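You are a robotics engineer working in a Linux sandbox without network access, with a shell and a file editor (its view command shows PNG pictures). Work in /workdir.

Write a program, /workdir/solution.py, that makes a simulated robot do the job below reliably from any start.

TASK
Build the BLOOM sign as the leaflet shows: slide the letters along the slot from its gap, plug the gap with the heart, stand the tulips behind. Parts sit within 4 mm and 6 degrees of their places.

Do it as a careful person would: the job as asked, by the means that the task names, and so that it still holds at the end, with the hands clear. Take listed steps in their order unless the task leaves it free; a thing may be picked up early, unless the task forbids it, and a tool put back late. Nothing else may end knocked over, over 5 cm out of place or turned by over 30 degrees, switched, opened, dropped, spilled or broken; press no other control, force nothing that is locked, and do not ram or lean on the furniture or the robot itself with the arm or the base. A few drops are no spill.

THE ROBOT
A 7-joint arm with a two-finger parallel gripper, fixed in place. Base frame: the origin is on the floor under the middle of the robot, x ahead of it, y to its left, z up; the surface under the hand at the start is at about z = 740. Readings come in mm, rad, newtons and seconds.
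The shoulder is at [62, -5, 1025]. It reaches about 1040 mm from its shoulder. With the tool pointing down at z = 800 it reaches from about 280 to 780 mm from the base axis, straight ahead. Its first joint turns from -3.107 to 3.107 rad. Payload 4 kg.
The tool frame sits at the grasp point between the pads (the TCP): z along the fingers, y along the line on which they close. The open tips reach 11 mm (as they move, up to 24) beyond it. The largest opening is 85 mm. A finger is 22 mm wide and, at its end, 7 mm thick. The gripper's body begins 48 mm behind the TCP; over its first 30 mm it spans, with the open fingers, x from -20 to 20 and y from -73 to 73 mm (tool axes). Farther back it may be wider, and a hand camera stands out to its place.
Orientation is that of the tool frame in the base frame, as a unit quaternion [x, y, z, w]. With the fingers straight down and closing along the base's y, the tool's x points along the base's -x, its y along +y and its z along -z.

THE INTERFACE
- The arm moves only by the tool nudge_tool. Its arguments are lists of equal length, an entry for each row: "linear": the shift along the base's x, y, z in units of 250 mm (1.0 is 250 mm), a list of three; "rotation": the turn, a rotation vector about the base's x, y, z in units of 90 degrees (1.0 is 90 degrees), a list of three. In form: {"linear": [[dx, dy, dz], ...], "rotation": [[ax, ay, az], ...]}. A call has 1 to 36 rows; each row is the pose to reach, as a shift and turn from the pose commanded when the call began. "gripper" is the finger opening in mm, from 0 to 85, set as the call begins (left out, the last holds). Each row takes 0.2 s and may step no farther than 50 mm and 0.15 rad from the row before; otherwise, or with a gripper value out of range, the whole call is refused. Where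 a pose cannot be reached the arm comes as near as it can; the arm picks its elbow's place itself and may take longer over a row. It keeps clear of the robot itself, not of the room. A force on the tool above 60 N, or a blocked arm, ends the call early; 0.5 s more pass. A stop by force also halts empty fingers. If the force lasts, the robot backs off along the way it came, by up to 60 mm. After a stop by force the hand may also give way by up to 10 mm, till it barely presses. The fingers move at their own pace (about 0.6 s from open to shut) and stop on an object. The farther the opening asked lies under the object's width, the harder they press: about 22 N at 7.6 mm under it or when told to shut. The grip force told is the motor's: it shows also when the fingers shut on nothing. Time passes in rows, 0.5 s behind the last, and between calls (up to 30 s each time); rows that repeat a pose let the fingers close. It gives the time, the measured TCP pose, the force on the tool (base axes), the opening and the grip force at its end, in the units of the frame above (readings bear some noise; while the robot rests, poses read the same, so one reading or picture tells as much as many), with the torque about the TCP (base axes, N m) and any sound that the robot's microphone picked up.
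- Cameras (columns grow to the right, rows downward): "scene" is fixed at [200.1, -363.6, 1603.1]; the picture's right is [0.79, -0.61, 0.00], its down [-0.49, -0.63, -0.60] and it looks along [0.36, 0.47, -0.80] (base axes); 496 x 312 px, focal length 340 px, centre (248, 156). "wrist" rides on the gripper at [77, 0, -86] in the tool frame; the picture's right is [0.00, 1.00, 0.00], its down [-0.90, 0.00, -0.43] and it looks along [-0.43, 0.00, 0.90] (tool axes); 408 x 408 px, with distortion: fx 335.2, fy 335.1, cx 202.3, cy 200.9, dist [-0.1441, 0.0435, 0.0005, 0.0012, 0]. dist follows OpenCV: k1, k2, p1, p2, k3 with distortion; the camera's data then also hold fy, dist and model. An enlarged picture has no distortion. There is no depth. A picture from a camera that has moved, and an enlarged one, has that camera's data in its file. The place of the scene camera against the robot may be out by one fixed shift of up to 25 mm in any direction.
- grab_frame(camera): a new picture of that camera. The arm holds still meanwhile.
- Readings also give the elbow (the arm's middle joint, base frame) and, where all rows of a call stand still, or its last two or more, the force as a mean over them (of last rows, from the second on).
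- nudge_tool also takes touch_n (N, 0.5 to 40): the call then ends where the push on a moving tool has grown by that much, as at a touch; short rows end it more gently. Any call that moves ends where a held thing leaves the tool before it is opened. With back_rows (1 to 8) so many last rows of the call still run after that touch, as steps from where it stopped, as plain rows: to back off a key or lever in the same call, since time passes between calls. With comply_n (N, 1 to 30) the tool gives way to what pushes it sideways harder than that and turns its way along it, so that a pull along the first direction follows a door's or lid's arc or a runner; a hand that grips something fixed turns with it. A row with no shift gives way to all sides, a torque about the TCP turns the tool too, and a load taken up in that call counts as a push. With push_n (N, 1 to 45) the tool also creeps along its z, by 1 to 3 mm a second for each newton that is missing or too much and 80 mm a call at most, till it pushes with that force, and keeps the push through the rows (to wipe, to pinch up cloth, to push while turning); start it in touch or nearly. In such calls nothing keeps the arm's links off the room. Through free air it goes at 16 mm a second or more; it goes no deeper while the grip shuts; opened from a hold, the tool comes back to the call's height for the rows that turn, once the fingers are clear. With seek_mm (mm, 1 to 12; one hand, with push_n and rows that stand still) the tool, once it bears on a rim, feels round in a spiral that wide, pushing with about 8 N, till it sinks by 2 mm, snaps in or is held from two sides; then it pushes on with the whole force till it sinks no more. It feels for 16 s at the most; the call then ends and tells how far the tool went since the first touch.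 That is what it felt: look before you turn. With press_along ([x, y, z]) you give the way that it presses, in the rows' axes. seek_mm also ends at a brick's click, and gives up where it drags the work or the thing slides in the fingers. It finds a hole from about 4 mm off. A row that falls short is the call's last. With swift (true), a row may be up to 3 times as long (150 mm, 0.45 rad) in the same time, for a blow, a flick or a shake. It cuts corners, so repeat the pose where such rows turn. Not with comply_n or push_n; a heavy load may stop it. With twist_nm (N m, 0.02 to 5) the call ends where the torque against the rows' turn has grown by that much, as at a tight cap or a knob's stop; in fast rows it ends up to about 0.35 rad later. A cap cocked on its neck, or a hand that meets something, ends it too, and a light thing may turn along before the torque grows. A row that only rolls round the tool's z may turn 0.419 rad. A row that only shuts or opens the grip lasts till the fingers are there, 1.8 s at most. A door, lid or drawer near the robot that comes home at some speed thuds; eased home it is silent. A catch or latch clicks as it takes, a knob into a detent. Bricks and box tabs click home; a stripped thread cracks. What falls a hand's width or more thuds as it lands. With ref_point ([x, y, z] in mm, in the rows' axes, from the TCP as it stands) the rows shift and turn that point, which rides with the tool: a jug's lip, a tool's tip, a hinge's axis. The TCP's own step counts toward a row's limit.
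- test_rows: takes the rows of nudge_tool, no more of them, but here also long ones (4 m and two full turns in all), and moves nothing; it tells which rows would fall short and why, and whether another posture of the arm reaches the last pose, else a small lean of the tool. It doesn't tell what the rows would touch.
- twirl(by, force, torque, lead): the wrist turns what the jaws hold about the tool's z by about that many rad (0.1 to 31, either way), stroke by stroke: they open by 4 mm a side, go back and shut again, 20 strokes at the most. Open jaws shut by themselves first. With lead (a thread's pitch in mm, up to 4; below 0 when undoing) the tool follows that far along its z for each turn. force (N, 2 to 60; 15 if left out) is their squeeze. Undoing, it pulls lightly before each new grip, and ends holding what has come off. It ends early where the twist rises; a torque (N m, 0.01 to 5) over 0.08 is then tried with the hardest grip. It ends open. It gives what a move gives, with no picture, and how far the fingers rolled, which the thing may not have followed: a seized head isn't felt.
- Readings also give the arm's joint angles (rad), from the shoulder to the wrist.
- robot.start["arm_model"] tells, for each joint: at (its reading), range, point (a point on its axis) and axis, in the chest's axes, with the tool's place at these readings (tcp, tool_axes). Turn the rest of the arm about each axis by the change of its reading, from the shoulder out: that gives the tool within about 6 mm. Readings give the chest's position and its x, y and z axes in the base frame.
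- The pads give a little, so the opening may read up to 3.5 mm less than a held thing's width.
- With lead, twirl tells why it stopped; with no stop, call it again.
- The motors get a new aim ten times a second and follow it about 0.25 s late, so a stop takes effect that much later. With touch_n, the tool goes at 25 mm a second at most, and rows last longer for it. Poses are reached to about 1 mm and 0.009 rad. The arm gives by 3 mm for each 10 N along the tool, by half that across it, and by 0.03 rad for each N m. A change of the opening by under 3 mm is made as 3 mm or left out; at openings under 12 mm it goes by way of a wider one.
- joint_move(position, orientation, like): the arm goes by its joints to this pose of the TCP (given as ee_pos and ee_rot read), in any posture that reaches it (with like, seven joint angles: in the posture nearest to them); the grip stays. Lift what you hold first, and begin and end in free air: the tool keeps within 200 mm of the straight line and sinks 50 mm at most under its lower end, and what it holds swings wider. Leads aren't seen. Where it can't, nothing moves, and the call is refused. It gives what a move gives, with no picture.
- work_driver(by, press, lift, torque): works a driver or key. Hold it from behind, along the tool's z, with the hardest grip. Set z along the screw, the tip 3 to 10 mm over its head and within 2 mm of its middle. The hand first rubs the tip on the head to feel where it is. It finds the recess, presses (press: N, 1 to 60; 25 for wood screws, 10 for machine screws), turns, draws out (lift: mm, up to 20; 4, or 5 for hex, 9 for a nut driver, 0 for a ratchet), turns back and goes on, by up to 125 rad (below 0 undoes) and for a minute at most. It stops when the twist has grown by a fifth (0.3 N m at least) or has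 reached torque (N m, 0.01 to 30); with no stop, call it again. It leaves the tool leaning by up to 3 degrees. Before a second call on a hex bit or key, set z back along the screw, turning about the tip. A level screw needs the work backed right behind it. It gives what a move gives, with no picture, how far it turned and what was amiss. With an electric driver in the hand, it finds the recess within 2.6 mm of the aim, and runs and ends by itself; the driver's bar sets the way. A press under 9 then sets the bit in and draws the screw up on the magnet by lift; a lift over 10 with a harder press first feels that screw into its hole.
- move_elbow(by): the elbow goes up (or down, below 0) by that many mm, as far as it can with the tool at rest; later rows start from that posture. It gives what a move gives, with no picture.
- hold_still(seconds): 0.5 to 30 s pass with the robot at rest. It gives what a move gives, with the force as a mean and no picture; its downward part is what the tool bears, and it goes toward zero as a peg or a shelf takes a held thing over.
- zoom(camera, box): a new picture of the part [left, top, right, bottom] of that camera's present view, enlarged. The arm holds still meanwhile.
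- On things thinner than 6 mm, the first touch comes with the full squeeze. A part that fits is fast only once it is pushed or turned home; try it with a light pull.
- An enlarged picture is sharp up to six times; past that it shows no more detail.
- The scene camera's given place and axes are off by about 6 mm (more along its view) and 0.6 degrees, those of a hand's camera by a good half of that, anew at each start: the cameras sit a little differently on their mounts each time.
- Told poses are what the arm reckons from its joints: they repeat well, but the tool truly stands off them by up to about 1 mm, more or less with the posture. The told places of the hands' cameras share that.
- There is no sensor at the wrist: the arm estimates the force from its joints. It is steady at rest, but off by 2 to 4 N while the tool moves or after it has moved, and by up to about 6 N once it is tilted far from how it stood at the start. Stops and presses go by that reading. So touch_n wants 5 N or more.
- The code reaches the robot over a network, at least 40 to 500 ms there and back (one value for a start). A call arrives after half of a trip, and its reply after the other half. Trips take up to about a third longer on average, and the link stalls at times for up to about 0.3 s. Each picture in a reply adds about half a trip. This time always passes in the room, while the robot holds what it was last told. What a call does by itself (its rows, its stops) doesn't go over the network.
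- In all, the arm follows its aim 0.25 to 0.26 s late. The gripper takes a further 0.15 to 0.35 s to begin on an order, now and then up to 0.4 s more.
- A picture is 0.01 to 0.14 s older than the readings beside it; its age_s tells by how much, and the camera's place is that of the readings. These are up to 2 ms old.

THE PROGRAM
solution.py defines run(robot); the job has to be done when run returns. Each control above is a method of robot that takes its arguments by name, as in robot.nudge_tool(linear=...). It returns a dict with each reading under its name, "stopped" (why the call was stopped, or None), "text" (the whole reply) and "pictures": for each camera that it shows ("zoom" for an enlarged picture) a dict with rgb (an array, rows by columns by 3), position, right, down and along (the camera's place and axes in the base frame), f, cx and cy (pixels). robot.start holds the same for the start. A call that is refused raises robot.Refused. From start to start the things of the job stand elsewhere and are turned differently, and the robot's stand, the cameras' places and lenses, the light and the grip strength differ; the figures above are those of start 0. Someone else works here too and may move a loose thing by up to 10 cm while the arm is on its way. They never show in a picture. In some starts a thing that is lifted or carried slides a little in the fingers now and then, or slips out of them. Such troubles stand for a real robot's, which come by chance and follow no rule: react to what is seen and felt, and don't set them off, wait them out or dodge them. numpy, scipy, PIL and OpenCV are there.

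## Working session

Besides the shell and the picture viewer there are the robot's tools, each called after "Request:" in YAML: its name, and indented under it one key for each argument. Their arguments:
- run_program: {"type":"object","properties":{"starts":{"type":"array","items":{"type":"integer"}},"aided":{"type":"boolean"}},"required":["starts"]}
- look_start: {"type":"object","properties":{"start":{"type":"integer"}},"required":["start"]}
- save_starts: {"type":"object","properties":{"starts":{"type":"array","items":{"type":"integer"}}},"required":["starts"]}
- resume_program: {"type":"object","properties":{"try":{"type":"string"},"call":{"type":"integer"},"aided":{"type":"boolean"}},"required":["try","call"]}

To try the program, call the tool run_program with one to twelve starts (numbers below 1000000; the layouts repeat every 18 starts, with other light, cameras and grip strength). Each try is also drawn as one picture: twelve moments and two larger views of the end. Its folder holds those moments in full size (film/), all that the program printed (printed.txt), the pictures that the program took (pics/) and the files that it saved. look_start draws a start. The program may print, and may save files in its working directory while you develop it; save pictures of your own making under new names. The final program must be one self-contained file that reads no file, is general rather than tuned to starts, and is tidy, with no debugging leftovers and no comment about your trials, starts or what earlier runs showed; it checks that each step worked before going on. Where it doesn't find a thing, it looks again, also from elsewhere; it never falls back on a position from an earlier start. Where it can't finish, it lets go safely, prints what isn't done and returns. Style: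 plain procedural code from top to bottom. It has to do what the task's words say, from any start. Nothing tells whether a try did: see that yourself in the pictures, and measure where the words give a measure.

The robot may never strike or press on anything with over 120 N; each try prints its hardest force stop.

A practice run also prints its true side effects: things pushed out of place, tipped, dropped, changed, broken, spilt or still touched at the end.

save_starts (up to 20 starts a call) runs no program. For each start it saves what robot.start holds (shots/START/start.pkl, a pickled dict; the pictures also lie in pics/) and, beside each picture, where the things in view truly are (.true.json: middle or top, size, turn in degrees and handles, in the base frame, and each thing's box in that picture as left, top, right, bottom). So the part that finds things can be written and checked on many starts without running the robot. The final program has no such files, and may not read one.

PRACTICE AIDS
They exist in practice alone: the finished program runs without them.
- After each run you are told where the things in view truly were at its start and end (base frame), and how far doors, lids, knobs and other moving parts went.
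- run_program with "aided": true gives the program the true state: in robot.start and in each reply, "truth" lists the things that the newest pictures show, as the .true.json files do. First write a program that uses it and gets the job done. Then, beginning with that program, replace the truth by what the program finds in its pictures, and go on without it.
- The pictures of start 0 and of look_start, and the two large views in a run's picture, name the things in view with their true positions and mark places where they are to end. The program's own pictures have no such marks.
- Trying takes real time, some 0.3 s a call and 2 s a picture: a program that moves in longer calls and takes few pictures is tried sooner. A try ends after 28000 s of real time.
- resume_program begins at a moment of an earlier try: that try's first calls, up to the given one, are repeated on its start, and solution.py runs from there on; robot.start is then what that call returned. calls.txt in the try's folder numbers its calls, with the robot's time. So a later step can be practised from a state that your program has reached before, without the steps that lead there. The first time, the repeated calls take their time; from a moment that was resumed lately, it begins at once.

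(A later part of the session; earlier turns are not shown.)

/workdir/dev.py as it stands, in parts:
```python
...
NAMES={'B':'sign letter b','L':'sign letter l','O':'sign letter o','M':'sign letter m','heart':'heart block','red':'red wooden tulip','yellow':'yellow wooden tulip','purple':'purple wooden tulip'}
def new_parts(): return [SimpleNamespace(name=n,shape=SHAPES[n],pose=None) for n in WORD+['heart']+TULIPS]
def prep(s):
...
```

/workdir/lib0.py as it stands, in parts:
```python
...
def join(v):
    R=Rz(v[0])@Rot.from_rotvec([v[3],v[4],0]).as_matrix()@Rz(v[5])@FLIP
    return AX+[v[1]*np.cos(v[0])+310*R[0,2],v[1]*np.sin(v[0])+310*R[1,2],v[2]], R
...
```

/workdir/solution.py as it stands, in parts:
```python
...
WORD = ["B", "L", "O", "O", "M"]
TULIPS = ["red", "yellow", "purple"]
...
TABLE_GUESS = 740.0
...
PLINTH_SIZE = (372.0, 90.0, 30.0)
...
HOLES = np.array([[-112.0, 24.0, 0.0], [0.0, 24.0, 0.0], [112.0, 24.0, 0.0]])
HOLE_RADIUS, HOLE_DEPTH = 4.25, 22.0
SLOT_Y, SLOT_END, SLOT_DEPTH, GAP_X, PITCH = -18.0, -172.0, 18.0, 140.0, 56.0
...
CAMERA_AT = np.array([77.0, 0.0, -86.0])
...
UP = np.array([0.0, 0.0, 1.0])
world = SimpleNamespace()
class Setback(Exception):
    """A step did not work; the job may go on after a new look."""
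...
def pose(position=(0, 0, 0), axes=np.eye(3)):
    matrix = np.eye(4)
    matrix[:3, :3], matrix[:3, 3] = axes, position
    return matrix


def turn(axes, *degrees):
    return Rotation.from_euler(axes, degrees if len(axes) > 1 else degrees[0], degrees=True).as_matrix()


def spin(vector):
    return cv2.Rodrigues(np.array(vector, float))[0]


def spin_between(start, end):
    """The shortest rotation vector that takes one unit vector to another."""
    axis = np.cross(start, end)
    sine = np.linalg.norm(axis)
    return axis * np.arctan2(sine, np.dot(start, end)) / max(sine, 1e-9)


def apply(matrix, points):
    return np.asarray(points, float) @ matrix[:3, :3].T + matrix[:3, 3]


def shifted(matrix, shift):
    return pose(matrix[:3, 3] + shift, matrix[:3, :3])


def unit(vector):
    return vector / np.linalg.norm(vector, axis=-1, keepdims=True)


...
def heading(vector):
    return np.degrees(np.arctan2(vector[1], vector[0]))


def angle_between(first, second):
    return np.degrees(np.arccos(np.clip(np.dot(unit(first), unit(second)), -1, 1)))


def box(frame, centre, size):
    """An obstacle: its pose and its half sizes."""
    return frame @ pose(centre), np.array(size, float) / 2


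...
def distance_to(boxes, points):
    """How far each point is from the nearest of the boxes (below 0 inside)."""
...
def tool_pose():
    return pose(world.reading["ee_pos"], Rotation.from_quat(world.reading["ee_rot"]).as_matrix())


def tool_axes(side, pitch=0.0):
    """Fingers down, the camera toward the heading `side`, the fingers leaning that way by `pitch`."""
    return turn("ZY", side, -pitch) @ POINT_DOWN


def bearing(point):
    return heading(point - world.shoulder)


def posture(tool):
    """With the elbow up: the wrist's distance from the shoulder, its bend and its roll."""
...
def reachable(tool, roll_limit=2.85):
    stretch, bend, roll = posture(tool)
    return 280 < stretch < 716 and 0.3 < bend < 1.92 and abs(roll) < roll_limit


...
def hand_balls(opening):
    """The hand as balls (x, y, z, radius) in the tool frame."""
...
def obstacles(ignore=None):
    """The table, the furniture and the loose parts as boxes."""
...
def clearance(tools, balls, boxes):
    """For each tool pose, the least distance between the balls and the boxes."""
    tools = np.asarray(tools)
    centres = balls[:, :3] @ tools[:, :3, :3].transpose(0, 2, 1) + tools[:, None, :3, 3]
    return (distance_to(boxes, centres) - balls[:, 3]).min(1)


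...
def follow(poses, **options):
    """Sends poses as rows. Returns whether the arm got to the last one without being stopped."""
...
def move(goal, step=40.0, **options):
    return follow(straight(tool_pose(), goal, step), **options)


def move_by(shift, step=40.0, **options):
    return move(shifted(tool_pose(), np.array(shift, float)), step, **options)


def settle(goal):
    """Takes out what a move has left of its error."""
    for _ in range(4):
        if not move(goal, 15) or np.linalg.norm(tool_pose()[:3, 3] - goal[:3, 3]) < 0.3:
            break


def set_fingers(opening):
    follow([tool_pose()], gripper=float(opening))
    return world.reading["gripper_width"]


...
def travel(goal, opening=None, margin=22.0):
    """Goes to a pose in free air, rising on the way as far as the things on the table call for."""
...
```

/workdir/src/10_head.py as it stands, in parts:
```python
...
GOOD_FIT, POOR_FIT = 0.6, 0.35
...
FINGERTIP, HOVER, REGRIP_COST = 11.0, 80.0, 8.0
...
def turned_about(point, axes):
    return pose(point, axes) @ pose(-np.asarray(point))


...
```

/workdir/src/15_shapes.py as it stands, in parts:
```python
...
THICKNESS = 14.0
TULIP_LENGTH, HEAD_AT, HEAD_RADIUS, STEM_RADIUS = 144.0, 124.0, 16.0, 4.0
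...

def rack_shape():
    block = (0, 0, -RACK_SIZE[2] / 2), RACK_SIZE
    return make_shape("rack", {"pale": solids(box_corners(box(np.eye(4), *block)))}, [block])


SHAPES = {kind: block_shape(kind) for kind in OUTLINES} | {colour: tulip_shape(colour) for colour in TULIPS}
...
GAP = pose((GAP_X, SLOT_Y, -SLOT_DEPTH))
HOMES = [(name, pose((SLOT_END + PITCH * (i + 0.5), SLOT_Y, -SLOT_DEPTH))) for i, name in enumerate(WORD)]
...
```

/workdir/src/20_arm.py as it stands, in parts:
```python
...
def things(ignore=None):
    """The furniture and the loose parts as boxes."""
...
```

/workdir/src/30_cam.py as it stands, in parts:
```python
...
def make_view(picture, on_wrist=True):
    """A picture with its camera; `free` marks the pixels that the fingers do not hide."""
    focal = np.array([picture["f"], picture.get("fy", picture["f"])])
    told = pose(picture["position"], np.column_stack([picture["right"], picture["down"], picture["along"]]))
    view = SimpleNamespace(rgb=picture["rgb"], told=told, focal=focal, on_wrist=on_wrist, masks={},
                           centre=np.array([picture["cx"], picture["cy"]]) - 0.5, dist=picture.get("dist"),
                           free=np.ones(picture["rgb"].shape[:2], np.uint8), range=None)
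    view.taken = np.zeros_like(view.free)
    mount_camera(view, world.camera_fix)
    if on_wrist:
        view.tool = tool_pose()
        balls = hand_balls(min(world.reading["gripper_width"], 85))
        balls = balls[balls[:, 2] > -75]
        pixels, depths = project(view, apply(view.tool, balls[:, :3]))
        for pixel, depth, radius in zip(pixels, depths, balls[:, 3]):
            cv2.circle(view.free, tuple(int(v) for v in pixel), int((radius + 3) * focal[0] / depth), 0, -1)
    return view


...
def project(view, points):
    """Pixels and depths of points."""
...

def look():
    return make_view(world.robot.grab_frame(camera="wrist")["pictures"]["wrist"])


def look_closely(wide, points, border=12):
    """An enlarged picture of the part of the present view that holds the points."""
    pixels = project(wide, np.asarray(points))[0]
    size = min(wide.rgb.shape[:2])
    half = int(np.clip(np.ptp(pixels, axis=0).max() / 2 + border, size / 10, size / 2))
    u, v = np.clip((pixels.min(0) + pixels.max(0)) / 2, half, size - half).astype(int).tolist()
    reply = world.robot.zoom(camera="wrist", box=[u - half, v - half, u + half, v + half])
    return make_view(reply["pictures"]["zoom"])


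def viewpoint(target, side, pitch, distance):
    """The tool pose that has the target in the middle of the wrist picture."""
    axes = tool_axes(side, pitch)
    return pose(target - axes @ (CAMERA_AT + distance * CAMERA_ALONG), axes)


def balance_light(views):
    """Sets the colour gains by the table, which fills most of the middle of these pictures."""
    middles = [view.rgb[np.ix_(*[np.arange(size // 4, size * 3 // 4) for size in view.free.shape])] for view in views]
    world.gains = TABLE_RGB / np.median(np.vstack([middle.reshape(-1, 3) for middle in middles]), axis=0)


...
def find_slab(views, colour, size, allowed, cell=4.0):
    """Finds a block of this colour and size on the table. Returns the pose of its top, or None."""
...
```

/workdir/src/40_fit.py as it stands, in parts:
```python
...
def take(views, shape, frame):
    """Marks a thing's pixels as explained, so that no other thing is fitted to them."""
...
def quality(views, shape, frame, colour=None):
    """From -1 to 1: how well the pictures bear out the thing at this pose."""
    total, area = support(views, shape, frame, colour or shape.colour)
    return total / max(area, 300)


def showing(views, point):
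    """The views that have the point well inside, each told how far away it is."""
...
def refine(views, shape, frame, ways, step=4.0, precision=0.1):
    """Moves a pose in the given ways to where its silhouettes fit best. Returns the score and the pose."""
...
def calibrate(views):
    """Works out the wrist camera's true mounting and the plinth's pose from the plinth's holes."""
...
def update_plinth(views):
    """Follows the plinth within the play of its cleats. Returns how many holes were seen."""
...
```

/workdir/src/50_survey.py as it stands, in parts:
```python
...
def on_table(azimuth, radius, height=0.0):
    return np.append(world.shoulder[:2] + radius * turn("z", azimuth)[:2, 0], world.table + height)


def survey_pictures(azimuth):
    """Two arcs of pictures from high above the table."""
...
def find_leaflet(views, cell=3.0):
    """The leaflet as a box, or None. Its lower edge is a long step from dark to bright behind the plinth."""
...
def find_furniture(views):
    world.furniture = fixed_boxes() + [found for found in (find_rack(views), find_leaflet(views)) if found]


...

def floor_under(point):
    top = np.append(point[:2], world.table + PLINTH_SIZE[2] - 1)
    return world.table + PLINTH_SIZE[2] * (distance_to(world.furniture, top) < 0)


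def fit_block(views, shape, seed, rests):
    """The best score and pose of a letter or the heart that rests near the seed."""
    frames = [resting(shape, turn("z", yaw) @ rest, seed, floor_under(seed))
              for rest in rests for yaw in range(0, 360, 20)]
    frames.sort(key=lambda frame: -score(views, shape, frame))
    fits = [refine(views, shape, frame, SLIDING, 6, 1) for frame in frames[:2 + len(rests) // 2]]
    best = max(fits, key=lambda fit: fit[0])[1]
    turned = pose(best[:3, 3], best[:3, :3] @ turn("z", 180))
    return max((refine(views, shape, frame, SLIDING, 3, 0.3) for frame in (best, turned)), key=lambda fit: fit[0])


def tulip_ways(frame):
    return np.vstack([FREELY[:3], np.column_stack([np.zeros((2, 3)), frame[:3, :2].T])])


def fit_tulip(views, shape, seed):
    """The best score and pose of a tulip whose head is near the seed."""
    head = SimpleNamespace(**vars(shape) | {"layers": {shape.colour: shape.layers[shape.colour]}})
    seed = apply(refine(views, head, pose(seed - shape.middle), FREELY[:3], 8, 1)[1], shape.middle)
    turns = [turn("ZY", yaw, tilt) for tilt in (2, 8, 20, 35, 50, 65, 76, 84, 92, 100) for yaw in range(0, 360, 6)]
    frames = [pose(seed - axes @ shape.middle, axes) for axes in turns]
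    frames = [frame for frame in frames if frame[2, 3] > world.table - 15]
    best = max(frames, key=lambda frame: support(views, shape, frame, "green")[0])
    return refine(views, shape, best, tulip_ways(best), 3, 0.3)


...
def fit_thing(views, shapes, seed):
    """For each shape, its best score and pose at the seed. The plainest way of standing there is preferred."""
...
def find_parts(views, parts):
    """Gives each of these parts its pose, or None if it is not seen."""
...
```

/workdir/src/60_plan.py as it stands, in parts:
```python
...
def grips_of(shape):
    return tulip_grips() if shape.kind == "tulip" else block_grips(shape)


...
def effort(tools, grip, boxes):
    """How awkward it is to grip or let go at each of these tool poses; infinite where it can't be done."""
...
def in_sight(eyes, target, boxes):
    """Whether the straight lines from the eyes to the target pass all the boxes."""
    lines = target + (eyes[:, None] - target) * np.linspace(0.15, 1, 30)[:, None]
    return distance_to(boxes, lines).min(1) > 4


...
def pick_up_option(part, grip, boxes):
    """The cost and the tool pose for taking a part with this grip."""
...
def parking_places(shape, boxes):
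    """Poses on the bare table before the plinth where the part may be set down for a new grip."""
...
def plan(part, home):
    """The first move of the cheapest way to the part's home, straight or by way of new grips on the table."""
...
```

View /workdir/v/a.png

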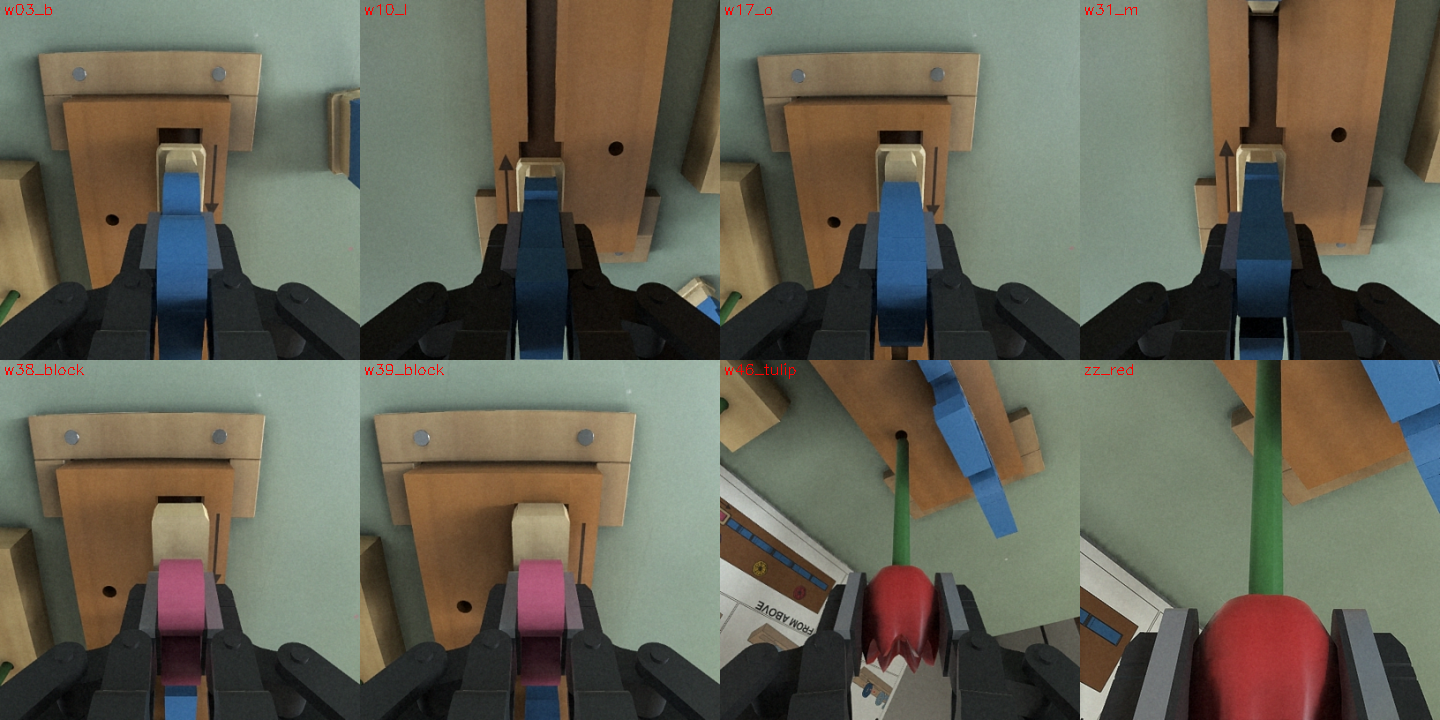

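```bash
cd /workdir && python - <<'E'
s=open('src/30_cam.py').read()
old=s[s.index('def look():'):s.index('def viewpoint')]
new='''def look():
    return make_view(world.robot.grab_frame(camera="wrist")["pictures"]["wrist"])


def look_closely(points, border=12):
    """An enlarged picture of the part of the present view that holds the points."""
    wide = world.overview[0]
    pixels = project(wide, apply(wide.tool @ np.linalg.inv(tool_pose()), points))[0]
    size = min(wide.free.shape)
    half = int(np.clip(np.ptp(pixels, axis=0).max() / 2 + border, size / 10, size / 2))
    u, v = np.clip((pixels.min(0) + pixels.max(0)) / 2, half, size - half).astype(int).tolist()
    reply = world.robot.zoom(camera="wrist", box=[u - half, v - half, u + half, v + half])
    return make_view(reply["pictures"]["zoom"])


'''
s=s.replace(old,new)
s=s.replace("int((radius + 3) * focal[0] / depth)","int((radius + 1.5) * focal[0] / depth)")
open('src/30_cam.py','w').write(s)

s=open('src/15_shapes.py').read()
s=s.replace('''def rack_shape():''','''def top_only(shape):
    """The shape with its main colour alone."""
    return SimpleNamespace(**vars(shape) | {"layers": {shape.colour: shape.layers[shape.colour]}})


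def rack_shape():''')
open('src/15_shapes.py','w').write(s)

s=open('src/50_survey.py').read()
s=s.replace('''    head = SimpleNamespace(**vars(shape) | {"layers": {shape.colour: shape.layers[shape.colour]}})
    seed = apply(refine(views, head, pose''','''    seed = apply(refine(views, top_only(shape), pose''')
old=s[s.index('def floor_under'):s.index('def fit_block')]
new='''def floor_under(point, upright):
    """The height of the table, of a top, or of the slot's floor under a point."""
    x, y, _ = apply(np.linalg.inv(world.plinth), point)
    if upright and abs(x) < -SLOT_END and abs(y - SLOT_Y) < 8:
        return world.plinth[2, 3] - SLOT_DEPTH
    top = np.append(point[:2], world.plinth[2, 3] - 1)
    return world.plinth[2, 3] if distance_to(world.furniture, top) < 0 else world.table


'''
s=s.replace(old,new).replace("floor_under(seed))","floor_under(seed, rest[2, 2] > 0.9))")
s=s.rstrip()+'''


def find_sign():
    """Finds the plinth, first roughly with the room's camera, and calibrates the wrist camera on its holes."""
    world.furniture = [box(np.eye(4), (0, 0, world.table), (4000, 4000, 2 * TULIP_LENGTH + 12))]
    scene = make_view(world.robot.grab_frame(camera="scene")["pictures"]["scene"], on_wrist=False)
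    balance_light([scene])
    rough = find_slab([scene], "orange", PLINTH_SIZE, in_work_area)
    for azimuth in ([] if rough is None else [bearing(rough[:3, 3])]) + [0, -80, 80]:
        views = survey_pictures(azimuth)
        balance_light(views)
        world.plinth = find_slab(views, "orange", PLINTH_SIZE, in_work_area)
        if world.plinth is not None:
            break
    else:
        raise Setback("the plinth is not seen")
    world.furniture += [found for found in [find_leaflet(views)] if found]
    holes, front, close = apply(world.plinth, HOLES), bearing(world.plinth[:3, 3]), []
    stops = [(2, side, 0, 245) for side in (150, 50, -50, -150)]
    stops += [(1, -140, 15, 330), (1, -80, -15, 350), (1, 0, 25, 300), (1, 80, -15, 350), (1, 140, 15, 330)]
    for hole, side, pitch, distance in stops:
        tool = viewpoint(holes[hole], front + side, pitch, distance)
        if reachable(tool) and clearance([tool], hand_balls(85), obstacles())[0] > 5:
            travel(tool, 85)
            close.append(look())
    for _ in range(2):
        calibrate(views + close)
    return views if abs(azimuth - front) < 8 else survey_pictures(front)


def take_stock(views):
    """Brings the furniture and all the parts up to date with these pictures from high above."""
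    world.overview = views
    find_furniture(views)
    for part in world.parts:
        if part.placed:
            part.placed = quality(showing(views, centre_of(part)), part.shape, part.pose) > POOR_FIT
        if part.placed:
            take(views, part.shape, part.pose)
    find_parts(views, [part for part in world.parts if not part.placed])


def centre_of(part):
    return apply(part.pose, part.shape.middle)


def close_viewpoints(part):
    """Two tool poses from which the camera sees a part broadside, unhidden and from different sides."""
    marks = apply(part.pose, part.shape.balls[:, :3])
    target, boxes = (marks.min(0) + marks.max(0)) / 2, things(part)
    tools = np.array([viewpoint(target, side, pitch, distance) for side in range(0, 360, 15)
                      for pitch in (25, 10, -5, -20) for distance in (250, 310)])
    tools = tools[reachable(tools)]
    tools = tools[clearance(tools, hand_balls(85), obstacles()) > 25]
    if len(tools) < 2:
        raise Setback(f"no place to look at the {part.name} from")
    eyes = tools[:, :3, :3] @ CAMERA_AT + tools[:, :3, 3]
    sights = unit(eyes - target)
    facing = np.abs(sights @ part.pose[:3, :3])
    merit = np.sqrt(1 - facing[:, 2] ** 2) if part.shape.kind == "tulip" else facing[:, 1]
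    merit = merit + 2 * np.mean([in_sight(eyes, mark, boxes) for mark in marks], axis=0)
    merit -= np.linalg.norm(eyes - target, axis=1) / 600 + np.abs(posture(tools)[2]) / 20
    first = merit.argmax()
    second = (merit + 2.5 * np.minimum(np.linalg.norm(sights - sights[first], axis=1), 0.8)).argmax()
    return tools[first], tools[second]


def hide_others(views, part):
    for other in world.parts:
        if other is not part and other.pose is not None and other.shape.colour == part.shape.colour:
            take(views, other.shape, other.pose)


def inspect(part):
    """Measures a part from close by. Returns the pictures, or None if it turned out to be another letter."""
    views = []
    for tool in close_viewpoints(part):
        travel(tool, 85)
        views.append(look_closely(apply(part.pose, part.shape.points), border=20))
    hide_others(views, part)
    alike = [other for other in world.parts if other.shape.colour == part.shape.colour and not other.placed]
    rivals = list({other.name: other for other in alike + [part]}.values())
    fits = fit_thing(views, [rival.shape for rival in rivals], centre_of(part))
    winner, (_, frame) = max(zip(rivals, fits), key=lambda pair: pair[1][0])
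    if quality(views, winner.shape, frame) < GOOD_FIT:
        raise Setback(f"the {part.name} is not where it was")
    part.pose = winner.pose
    winner.pose = frame
    return views if winner is part else None


'''
open('src/50_survey.py','w').write(s)
E
cat > src/70_act.py <<'E'
# ---------------------------------------------------------------- handling the parts

def in_plinth(frame):
    return np.linalg.inv(world.plinth) @ frame


def holding():
    return world.held is not None and -5 < world.reading["gripper_width"] - world.grip.width < 3


def check_hold():
    if not holding():
        raise Setback("the part is not in the fingers")


def held_pose():
    return tool_pose() @ world.in_hand


def ways_of(part):
    if part.shape.kind == "tulip":
        return tulip_ways(part.pose)
    return SLIDING if part.pose[2, 2] > 0.9999 else FREELY


def between_pads(frame, grip):
    """A part's pose in the tool frame once the pads have squared and centred it."""
    point = apply(frame, grip.point)
    if grip.width < 2 * HEAD_RADIUS - 4 or grip.width > 2 * HEAD_RADIUS + 4:
        frame = turned_about(point, spin(spin_between(frame[:3, :3] @ grip.tool[:3, 1], np.eye(3)[1]))) @ frame
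    return shifted(frame, (0, -point[1], 0))


def take_hold(part, grip, tool, views):
    """Goes over the part, sees that it is still there, comes down and shuts the fingers."""
    travel(tool @ pose((0, 0, -HOVER)), grip.opening)
    view = look()
    hide_others([view], part)
    before, views = part.pose, showing(views + [view], centre_of(part))
    after = refine(views, part.shape, before, ways_of(part), 1.0)[1]
    alone = refine([view], top_only(part.shape), after, SLIDING[:2], 3.0, 0.3)[1]
    if quality([view], part.shape, after) < GOOD_FIT or np.linalg.norm(alone[:3, 3] - after[:3, 3]) > 4:
        raise Setback(f"the {part.name} has been moved")
    part.pose, tool = after, after @ np.linalg.inv(before) @ tool
    move(tool @ pose((0, 0, -HOVER + 15)))
    if not move(tool, 20, touch_n=10):
        raise Setback(f"the hand met something on its way to the {part.name}")
    settle(tool)
    set_fingers(0)
    world.held, world.grip = part, grip
    world.in_hand = between_pads(np.linalg.inv(tool_pose()) @ part.pose, grip)
    check_hold()


def lift():
    if not move_by(35 * UP, 15, touch_n=15):
        raise Setback("the part does not come up")
    check_hold()


def let_go():
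    """Opens the fingers and draws them back."""
    world.held.pose, world.held = held_pose(), None
    set_fingers(world.grip.opening)
    move(tool_pose() @ pose((0, 0, -HOVER)), 25)


def set_down(tool):
    """Lays or stands the held part on the table, with the tool ending about at this pose."""
    frame = tool @ world.in_hand
    tool = shifted(tool, UP * (world.table - apply(frame, world.held.shape.points)[:, 2].min()))
    travel(shifted(tool, 30 * UP))
    check_hold()
    move(shifted(tool, -1.0 * UP), 8, touch_n=6)
    let_go()


def lower_into(goal, depth):
    """Lowers the held part to the goal, which lies so deep in the plinth. Returns how far it stays short."""
    tool = goal @ np.linalg.inv(world.in_hand)
    settle(shifted(tool, (depth + 3) * UP))
    move(shifted(tool, -4 * UP), 5, touch_n=6)
    check_hold()
    return tool_pose()[2, 3] - tool[2, 3]


def feel_into(goal, force):
    """Lets the arm feel for the opening from the rim. Returns how far the part stays short."""
    follow([tool_pose()], push_n=force, seek_mm=3.0, press_along=[0, 0, -1])
    check_hold()
    return held_pose()[2, 3] - goal[2, 3]


def refit_in_hand(views, ways):
    part = world.held
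    hide_others(views, part)
    frame = refine(showing(views, apply(held_pose(), part.shape.middle)), part.shape, held_pose(), ways, 1.5, 0.05)[1]
    world.in_hand = np.linalg.inv(tool_pose()) @ frame


def drop_in(tool):
    """Takes the held letter or heart down through the gap to the floor of the slot."""
    facing = pose(axes=turn("z", 180 * (in_plinth(tool @ world.in_hand)[0, 0] < 0)))
    travel(shifted(world.plinth @ GAP @ facing @ np.linalg.inv(world.in_hand), (SLOT_DEPTH + 22) * UP))
    check_hold()
    view = look()
    update_plinth([view])
    goal = world.plinth @ GAP @ facing
    short = lower_into(goal, SLOT_DEPTH)
    if short > SLOT_DEPTH / 2:
        short = feel_into(goal, 14)
    if short > SLOT_DEPTH / 2:
        raise Setback(f"the {world.held.name} does not go into the gap")


def slide_home(home):
    """Slides the held letter along the slot till it meets the end or the letter before it."""
    along = world.plinth[:3, 0]
    for _ in range(3):
        set_fingers(THICKNESS + 12)
        set_fingers(0)
        check_hold()
        left = in_plinth(held_pose())[0, 3] - home[0, 3]
        if left < 12 or move_by(-along * (left - 10), 20, touch_n=12):
            move_by(-along * (in_plinth(held_pose())[0, 3] - home[0, 3] + 8), 4, touch_n=7)
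            if in_plinth(held_pose())[0, 3] - home[0, 3] < 5:
                return
    raise Setback(f"the {world.held.name} sticks in the slot")


def plant(tool, home):
    """Stands the held tulip in its hole, steering the tip of its stem by the wrist camera."""
    shape, roll = world.held.shape, pose(axes=turn("z", heading(in_plinth(tool @ world.in_hand)[:3, 0])))

    def aim(height):
        return shifted(world.plinth @ home @ roll @ np.linalg.inv(world.in_hand), (HOLE_DEPTH + height) * UP)

    def ways(with_slide):
        sideways, stem = tool_pose()[:3, 1], held_pose()[:3, 2]
        return np.vstack([tulip_ways(held_pose())[3:], np.r_[sideways, 0, 0, 0], np.r_[stem, 0, 0, 0]][:2 + with_slide])

    def look_at_tip():
        return look_closely(np.vstack([apply(held_pose(), [(0, 0, 0), (0, 0, 30)]), apply(world.plinth @ home, HOLE_DEPTH * UP)]), 20)

    travel(aim(35))
    check_hold()
    view = look()
    world.in_hand = np.linalg.inv(tool_pose()) @ refine(
        showing([view], apply(held_pose(), shape.middle)), shape, held_pose(), ways(True), 8, 0.2)[1]
    settle(aim(14))
    views = [look(), look_at_tip()]
    update_plinth(views[1:])
    refit_in_hand(views, ways(True))
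    for _ in range(4):
        short = lower_into(world.plinth @ home @ roll, HOLE_DEPTH)
        if short < 5:
            return
        if short > HOLE_DEPTH - 4:
            world.in_hand = world.in_hand @ pose((0, 0, world.plinth[2, 3] - held_pose()[2, 3]))
        refit_in_hand([look_at_tip()], ways(False))
        move_by((HOLE_DEPTH - min(short, HOLE_DEPTH) + 4) * UP)
    raise Setback(f"the {world.held.name} tulip does not go into its hole")


def confirm(part, home):
    """Sees from above that a part that was just let go stands at its home."""
    view = look()
    update_plinth([view])
    hide_others([view], part)
    shape, frame = top_only(part.shape), world.plinth @ home
    frame = pose(frame[:3, 3], frame[:3, :3] @ turn("z", 180 * (in_plinth(part.pose)[0, 0] < 0)))
    part.pose = refine(showing([view], apply(frame, shape.middle)), shape, frame, SLIDING[:2], 2.0)[1]
    limit = 7.0 if part.shape.kind == "tulip" else 3.0
    if quality([view], shape, part.pose) < GOOD_FIT or np.linalg.norm((part.pose - frame)[:3, 3]) > limit:
        raise Setback(f"the {part.name} does not stand at its place")
    part.pose, part.placed, part.home = frame, True, home


def in_slot(part):
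    x, y, z = in_plinth(part.pose)[:3, 3]
    return part.name in WORD and abs(x) < GAP_X + 8 and abs(y - SLOT_Y) < 4 and z < -SLOT_DEPTH / 2


def work_on(part, home, only_park=False):
    """One pick and place that brings a part to its home or nearer to it."""
    views = inspect(part)
    if views is None:
        return
    if in_slot(part):
        boxes = things(part)
        options = [(pick_up_option(part, grip, boxes), grip) for grip in grips_of(part.shape) if grip.final]
        (_, tool), grip = min(options, key=lambda option: option[0][0])
        take_hold(part, grip, tool, views)
    else:
        step = plan(part, home)
        if not np.isfinite(step.cost):
            raise Setback(f"no room to grip the {part.name}")
        if only_park and not step.parks:
            return
        take_hold(part, step.grip, step.take, views)
        lift()
        if step.parks:
            return set_down(step.put)
        if part.shape.kind == "tulip":
            plant(step.put, home)
        else:
            drop_in(step.put)
    if part.name in WORD:
        slide_home(home)
    let_go()
    confirm(part, home)


E
cat > src/80_run.py <<'E'
# ---------------------------------------------------------------- the job

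def open_places():
    return [(name, home) for name, home in HOMES if not any(part.placed and part.home is home for part in world.parts)]


def loose(name):
    parts = [part for part in world.parts if part.name == name and not part.placed and part.pose is not None]
    if not parts:
        raise Setback(f"the {name} is not seen")
    return parts


def free_hemmed_in_tulips():
    """Moves away those lying tulips that the finished letters would leave too little room to grip."""
    for name, home in HOMES[-len(TULIPS):]:
        for part in [part for part in world.parts if part.name == name and part.pose is not None]:
            if abs(part.pose[2, 2]) > 0.7:
                continue
            now, parts = plan(part, home), world.parts
            world.parts = [SimpleNamespace(shape=SHAPES[other], pose=world.plinth @ place)
                           for other, place in HOMES if other != name]
            later, world.parts = plan(part, home), parts
            if now.parks and now.cost + 3 < later.cost:
                work_on(part, home, only_park=True)


def next_step():
    """The letters go in reading order, then the heart, then the tulips, the easiest first."""
    places = open_places()
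    options = [(part, home) for name, home in (places if places[0][0] in TULIPS else places[:1]) for part in loose(name)]
    if len(options) > 1:
        options.sort(key=lambda option: -100 if in_slot(option[0]) else plan(*option).cost)
    work_on(*options[0])


def free_the_hand():
    """After a setback: sets down what the hand holds, or just draws the hand back."""
    if holding() and in_slot(SimpleNamespace(name=world.held.name, pose=held_pose())):
        let_go()
    elif holding():
        move_by(40 * UP, 15, touch_n=15)
        boxes = things()
        tools = parking_places(world.held.shape, boxes) @ np.linalg.inv(world.in_hand)
        set_down(tools[effort(tools, world.grip, boxes).argmin()])
    else:
        world.held = None
        if tool_pose()[2, 3] < world.table + TULIP_LENGTH + 30:
            set_fingers(max(world.reading["gripper_width"], 24))
            move(tool_pose() @ pose((0, 0, -HOVER)), 25)


def start_world(robot):
    joints = np.array(robot.start["arm_model"]["point"])
    world.robot, world.reading = robot, robot.start
    world.shoulder = np.array(robot.start["chest position"]) + (joints[0, 0], joints[0, 1], joints[1, 2])
    world.table, world.camera_fix, world.held = TABLE_GUESS, np.eye(4), None
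    world.parts = [SimpleNamespace(name=name, shape=SHAPES[name], pose=None, placed=False) for name, _ in HOMES]


def run(robot):
    start_world(robot)
    world.reading = robot.move_elbow(by=300)
    take_stock(find_sign())
    setbacks, first = 0, True
    while open_places() and setbacks < 8:
        try:
            if first:
                first = False
                free_hemmed_in_tulips()
            next_step()
        except Setback as setback:
            print("Looking again:", setback)
            setbacks += 1
            free_the_hand()
            take_stock(survey_pictures(bearing(world.plinth[:3, 3])))
    axes = tool_axes(bearing(world.plinth[:3, 3]), 30)
    travel(pose(on_table(bearing(world.plinth[:3, 3]), 430, 300), axes), 85)
    print("Not done: " + ", ".join(name for name, _ in open_places()) if open_places() else "The sign is built.")
E
cat > hooks.py <<'E'


# ---- development hooks
import time as _tm
_NAMES={'B':'sign letter b','L':'sign letter l','O':'sign letter o','M':'sign letter m','heart':'heart block','red':'red wooden tulip','yellow':'yellow wooden tulip','purple':'purple wooden tulip'}
def _cmp(p,frame=None):
    frame=p.pose if frame is None else frame
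    T=[t for q in world.robot.log[-3:] for t in q.get('truth') or [] if t['name']==_NAMES[p.name]][::-1]
    if frame is None or not T: return ''
    h={'heart':30.75,'O':41.5}.get(p.name,72 if p.shape.kind=='tulip' else 42); c=apply(frame,[0,0,h])
    T=[t for t in world.robot.log[-1].get('truth') or [] if t['name']==_NAMES[p.name]] or T
    t=min(T,key=lambda t:np.linalg.norm(c-t['centre'])); m=180 if p.name in('O','heart') else 360
    return f"err{(c-t['centre']).round(1).tolist()} tilt {angle_between(frame[:3,2],UP):.1f}/{t['tilt']}"+('' if p.shape.kind=='tulip' else f" dyaw {(heading(frame[:3,0])-t['yaw']+m/2)%m-m/2:.1f}")
def _hook(name,after):
    f=globals()[name]
    def g(*a,**k):
        old=getattr(world,'tag',''); world.tag=name; before=getattr(world,'in_hand',None); pl=getattr(world,'plinth',None)
        try: r=f(*a,**k)
        finally: world.tag=old
        world._before=before; world._pl=pl
        s=after(r,*a,**k)
        if s: print(f'[{len(world.robot.log)-1}]',name,s,flush=True)
        return r
    globals()[name]=g
_r=lambda x,n=1: np.round(x,n).tolist()
_hook('inspect',lambda r,p: f"{p.name} {_cmp(p)} q {r and round(float(quality(r,p.shape,p.pose)),2)}")
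_hook('take_hold',lambda r,p,g,t,v: f"{p.name} w {world.reading['gripper_width']} open {g.opening} s {g.point[2]} tilt {angle_between(t[:3,2],-UP):.0f} final {g.final}")
_hook('lower_into',lambda r,g,d: f"short {r:.1f} F {world.reading['force']}")
_hook('feel_into',lambda r,g,d: f"short {r:.1f} {world.reading['text'][-300:]}")
_hook('refit_in_hand',lambda r,v,w: f"origin moved {_r((world.in_hand-world._before)[:3,3],2)} {_cmp(world.held,held_pose())}")
_hook('update_plinth',lambda r,v: f"{r} {_r((np.linalg.inv(world._pl)@world.plinth)[:2,3],2)}" if r==0 or np.abs((world._pl-world.plinth)[:3,3]).max()>0.5 else '')
_hook('slide_home',lambda r,h: f"end {_r(in_plinth(held_pose())[:3,3]-h[:3,3])}")
_hook('confirm',lambda r,p,h: f"{p.name} {_cmp(p)}")
_hook('take_stock',lambda r,v: ' '.join(p.name+('*' if p.placed else '?' if p.pose is None else '') for p in world.parts))
_hook('survey_pictures',lambda r,a: '')
_hook('set_down',lambda r,a: 'ok')
E
cat > mk.sh <<'E'
cat src/*.py hooks.py logtail.py > solution.py && python -m py_compile solution.py && python -m pyflakes solution.py 2>/dev/null | head
E
sh mk.sh; sed -i 's/pose=None) for n in WORD/pose=None,placed=False) for n in WORD/' dev.py
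```

```text
(no output)
```

Request:
run_program:
  starts: [10]
  aided: true

```text
start 10: the program ran to its end; ended at 781 s after 330 calls; force stops 0; side effects: none; picture: runs/011_start10/film.png
truly, at the start (base frame, mm): sign letter b middle [592.0, -489.0, 782.0], turned 17.0 degrees; sign letter l middle [461.0, -224.0, 782.0], turned 103.0 degrees; sign letter o middle [696.0, 213.0, 781.0], turned -15.0 degrees; sign letter o middle [558.0, 171.0, 781.0], turned 163.0 degrees; sign letter m middle [702.0, -328.0, 782.0], turned -124.0 degrees; heart block middle [379.0, 110.0, 771.0], turned 78.0 degrees; red wooden tulip middle [698.0, -172.0, 818.0], turned -92.0 degrees; yellow wooden tulip middle [703.0, -32.0, 818.0], turned -92.0 degrees; purple wooden tulip middle [701.0, -102.0, 818.0], turned -92.0 degrees
truly, at the end (base frame, mm): sign letter b middle [572.0, 85.0, 794.0], turned -90.0 degrees; sign letter l middle [572.0, 29.0, 794.0], turned -90.0 degrees; sign letter o middle [696.0, 213.0, 781.0], turned -15.0 degrees; sign letter o middle [558.0, 171.0, 781.0], turned 163.0 degrees; sign letter m middle [702.0, -328.0, 782.0], turned -124.0 degrees; heart block middle [379.0, 110.0, 771.0], turned 78.0 degrees; red wooden tulip middle [698.0, -172.0, 818.0], turned -92.0 degrees; yellow wooden tulip middle [703.0, -32.0, 818.0], turned -92.0 degrees; purple wooden tulip middle [701.0, -102.0, 818.0], turned -92.0 degrees; slotted sign plinth middle [590.0, -59.0, 755.0], turned -90.0 degrees; drying block middle [699.0, -101.0, 755.0], turned -92.0 degrees
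[55] nudge_tool stopped in row 5: the force on the tool changed by as much as was asked; the commanded pose now lies on the row's line, as far along as the tool got [572.3, -196.8, 810.3] [1.1, -0.2, 0.2]
[55] lower_into short -0.3 F [1.1, -0.2, 0.2]
   [59] nudge_tool stopped in row 5: the force on the tool changed by as much as was asked; the commanded pose now lies on the row's line, as far along as the tool got [572.8, 87.8, 810.8] [0.3, -2.5, -1.3]
[59] slide_home end [0.2, -0.8, 0.2]
[62] update_plinth 1 [-1.45, -0.6]
[62] confirm B err[1.0, 1.5, 0.5] tilt 0.0/0 dyaw 0.0
[66] inspect L err[1.3, 0.4, 0.5] tilt 0.0/0 dyaw -0.7 q 0.92
[76] take_hold L w 13.6 open 38.0 s 50.0 tilt 12 final True
[79] update_plinth 1 [0.66, -0.06]
   [81] nudge_tool stopped in row 5: the force on the tool changed by as much as was asked; the commanded pose now lies on the row's line, as far along as the tool got [572.9, -192.0, 811.5] [-1.2, -0.4, 1.1]
[81] lower_into short 0.2 F [-1.2, -0.4, 1.1]
   [85] nudge_tool stopped in row 5: the force on the tool changed by as much as was asked; the commanded pose now lies on the row's line, as far along as the tool got [573.0, 35.5, 811.6] [-0.7, -3.3, -0.9]
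[85] slide_home end [1.4, -0.1, 0.4]
Looking again: the L does not stand at its place
[112] take_stock B* L O O M heart red yellow purple
[116] inspect L err[2.2, 1.3, 0.5] tilt 0.0/0 dyaw -1.4 q 0.9
Looking again: the L has been moved
[143] take_stock B* L O O M heart red yellow purple
[147] inspect L err[1.8, 1.4, 0.5] tilt 0.0/0 dyaw -0.6 q 0.9
Looking again: the L has been moved
[174] take_stock B* L O O M heart red yellow purple
[178] inspect L err[2.0, 1.5, 0.5] tilt 0.0/0 dyaw 0.0 q 0.9
Looking again: the L has been moved
[205] take_stock B* L O O M heart red yellow purple
[209] inspect L err[1.0, 1.3, 0.5] tilt 0.0/0 dyaw 0.0 q 0.9
Looking again: the L has been moved
[236] take_stock B* L O O M heart red yellow purple
[240] inspect L err[1.3, 1.0, 0.5] tilt 0.0/0 dyaw -1.1 q 0.89
Looking again: the L has been moved
[267] take_stock B* L O O M heart red yellow purple
[271] inspect L err[1.3, 1.3, 0.5] tilt 0.0/0 dyaw -0.5 q 0.9
Looking again: the L has been moved
[298] take_stock B* L O O M heart red yellow purple
[302] inspect L err[1.3, 1.1, 0.5] tilt 0.0/0 dyaw -1.0 q 0.89
Looking again: the L has been moved
[329] take_stock B* L O O M heart red yellow purple
Not done: L, O, O, M, heart, red, yellow, purple
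calls 331 pictures 137 robot s 781.4 real s 1192 cpu s 194
```

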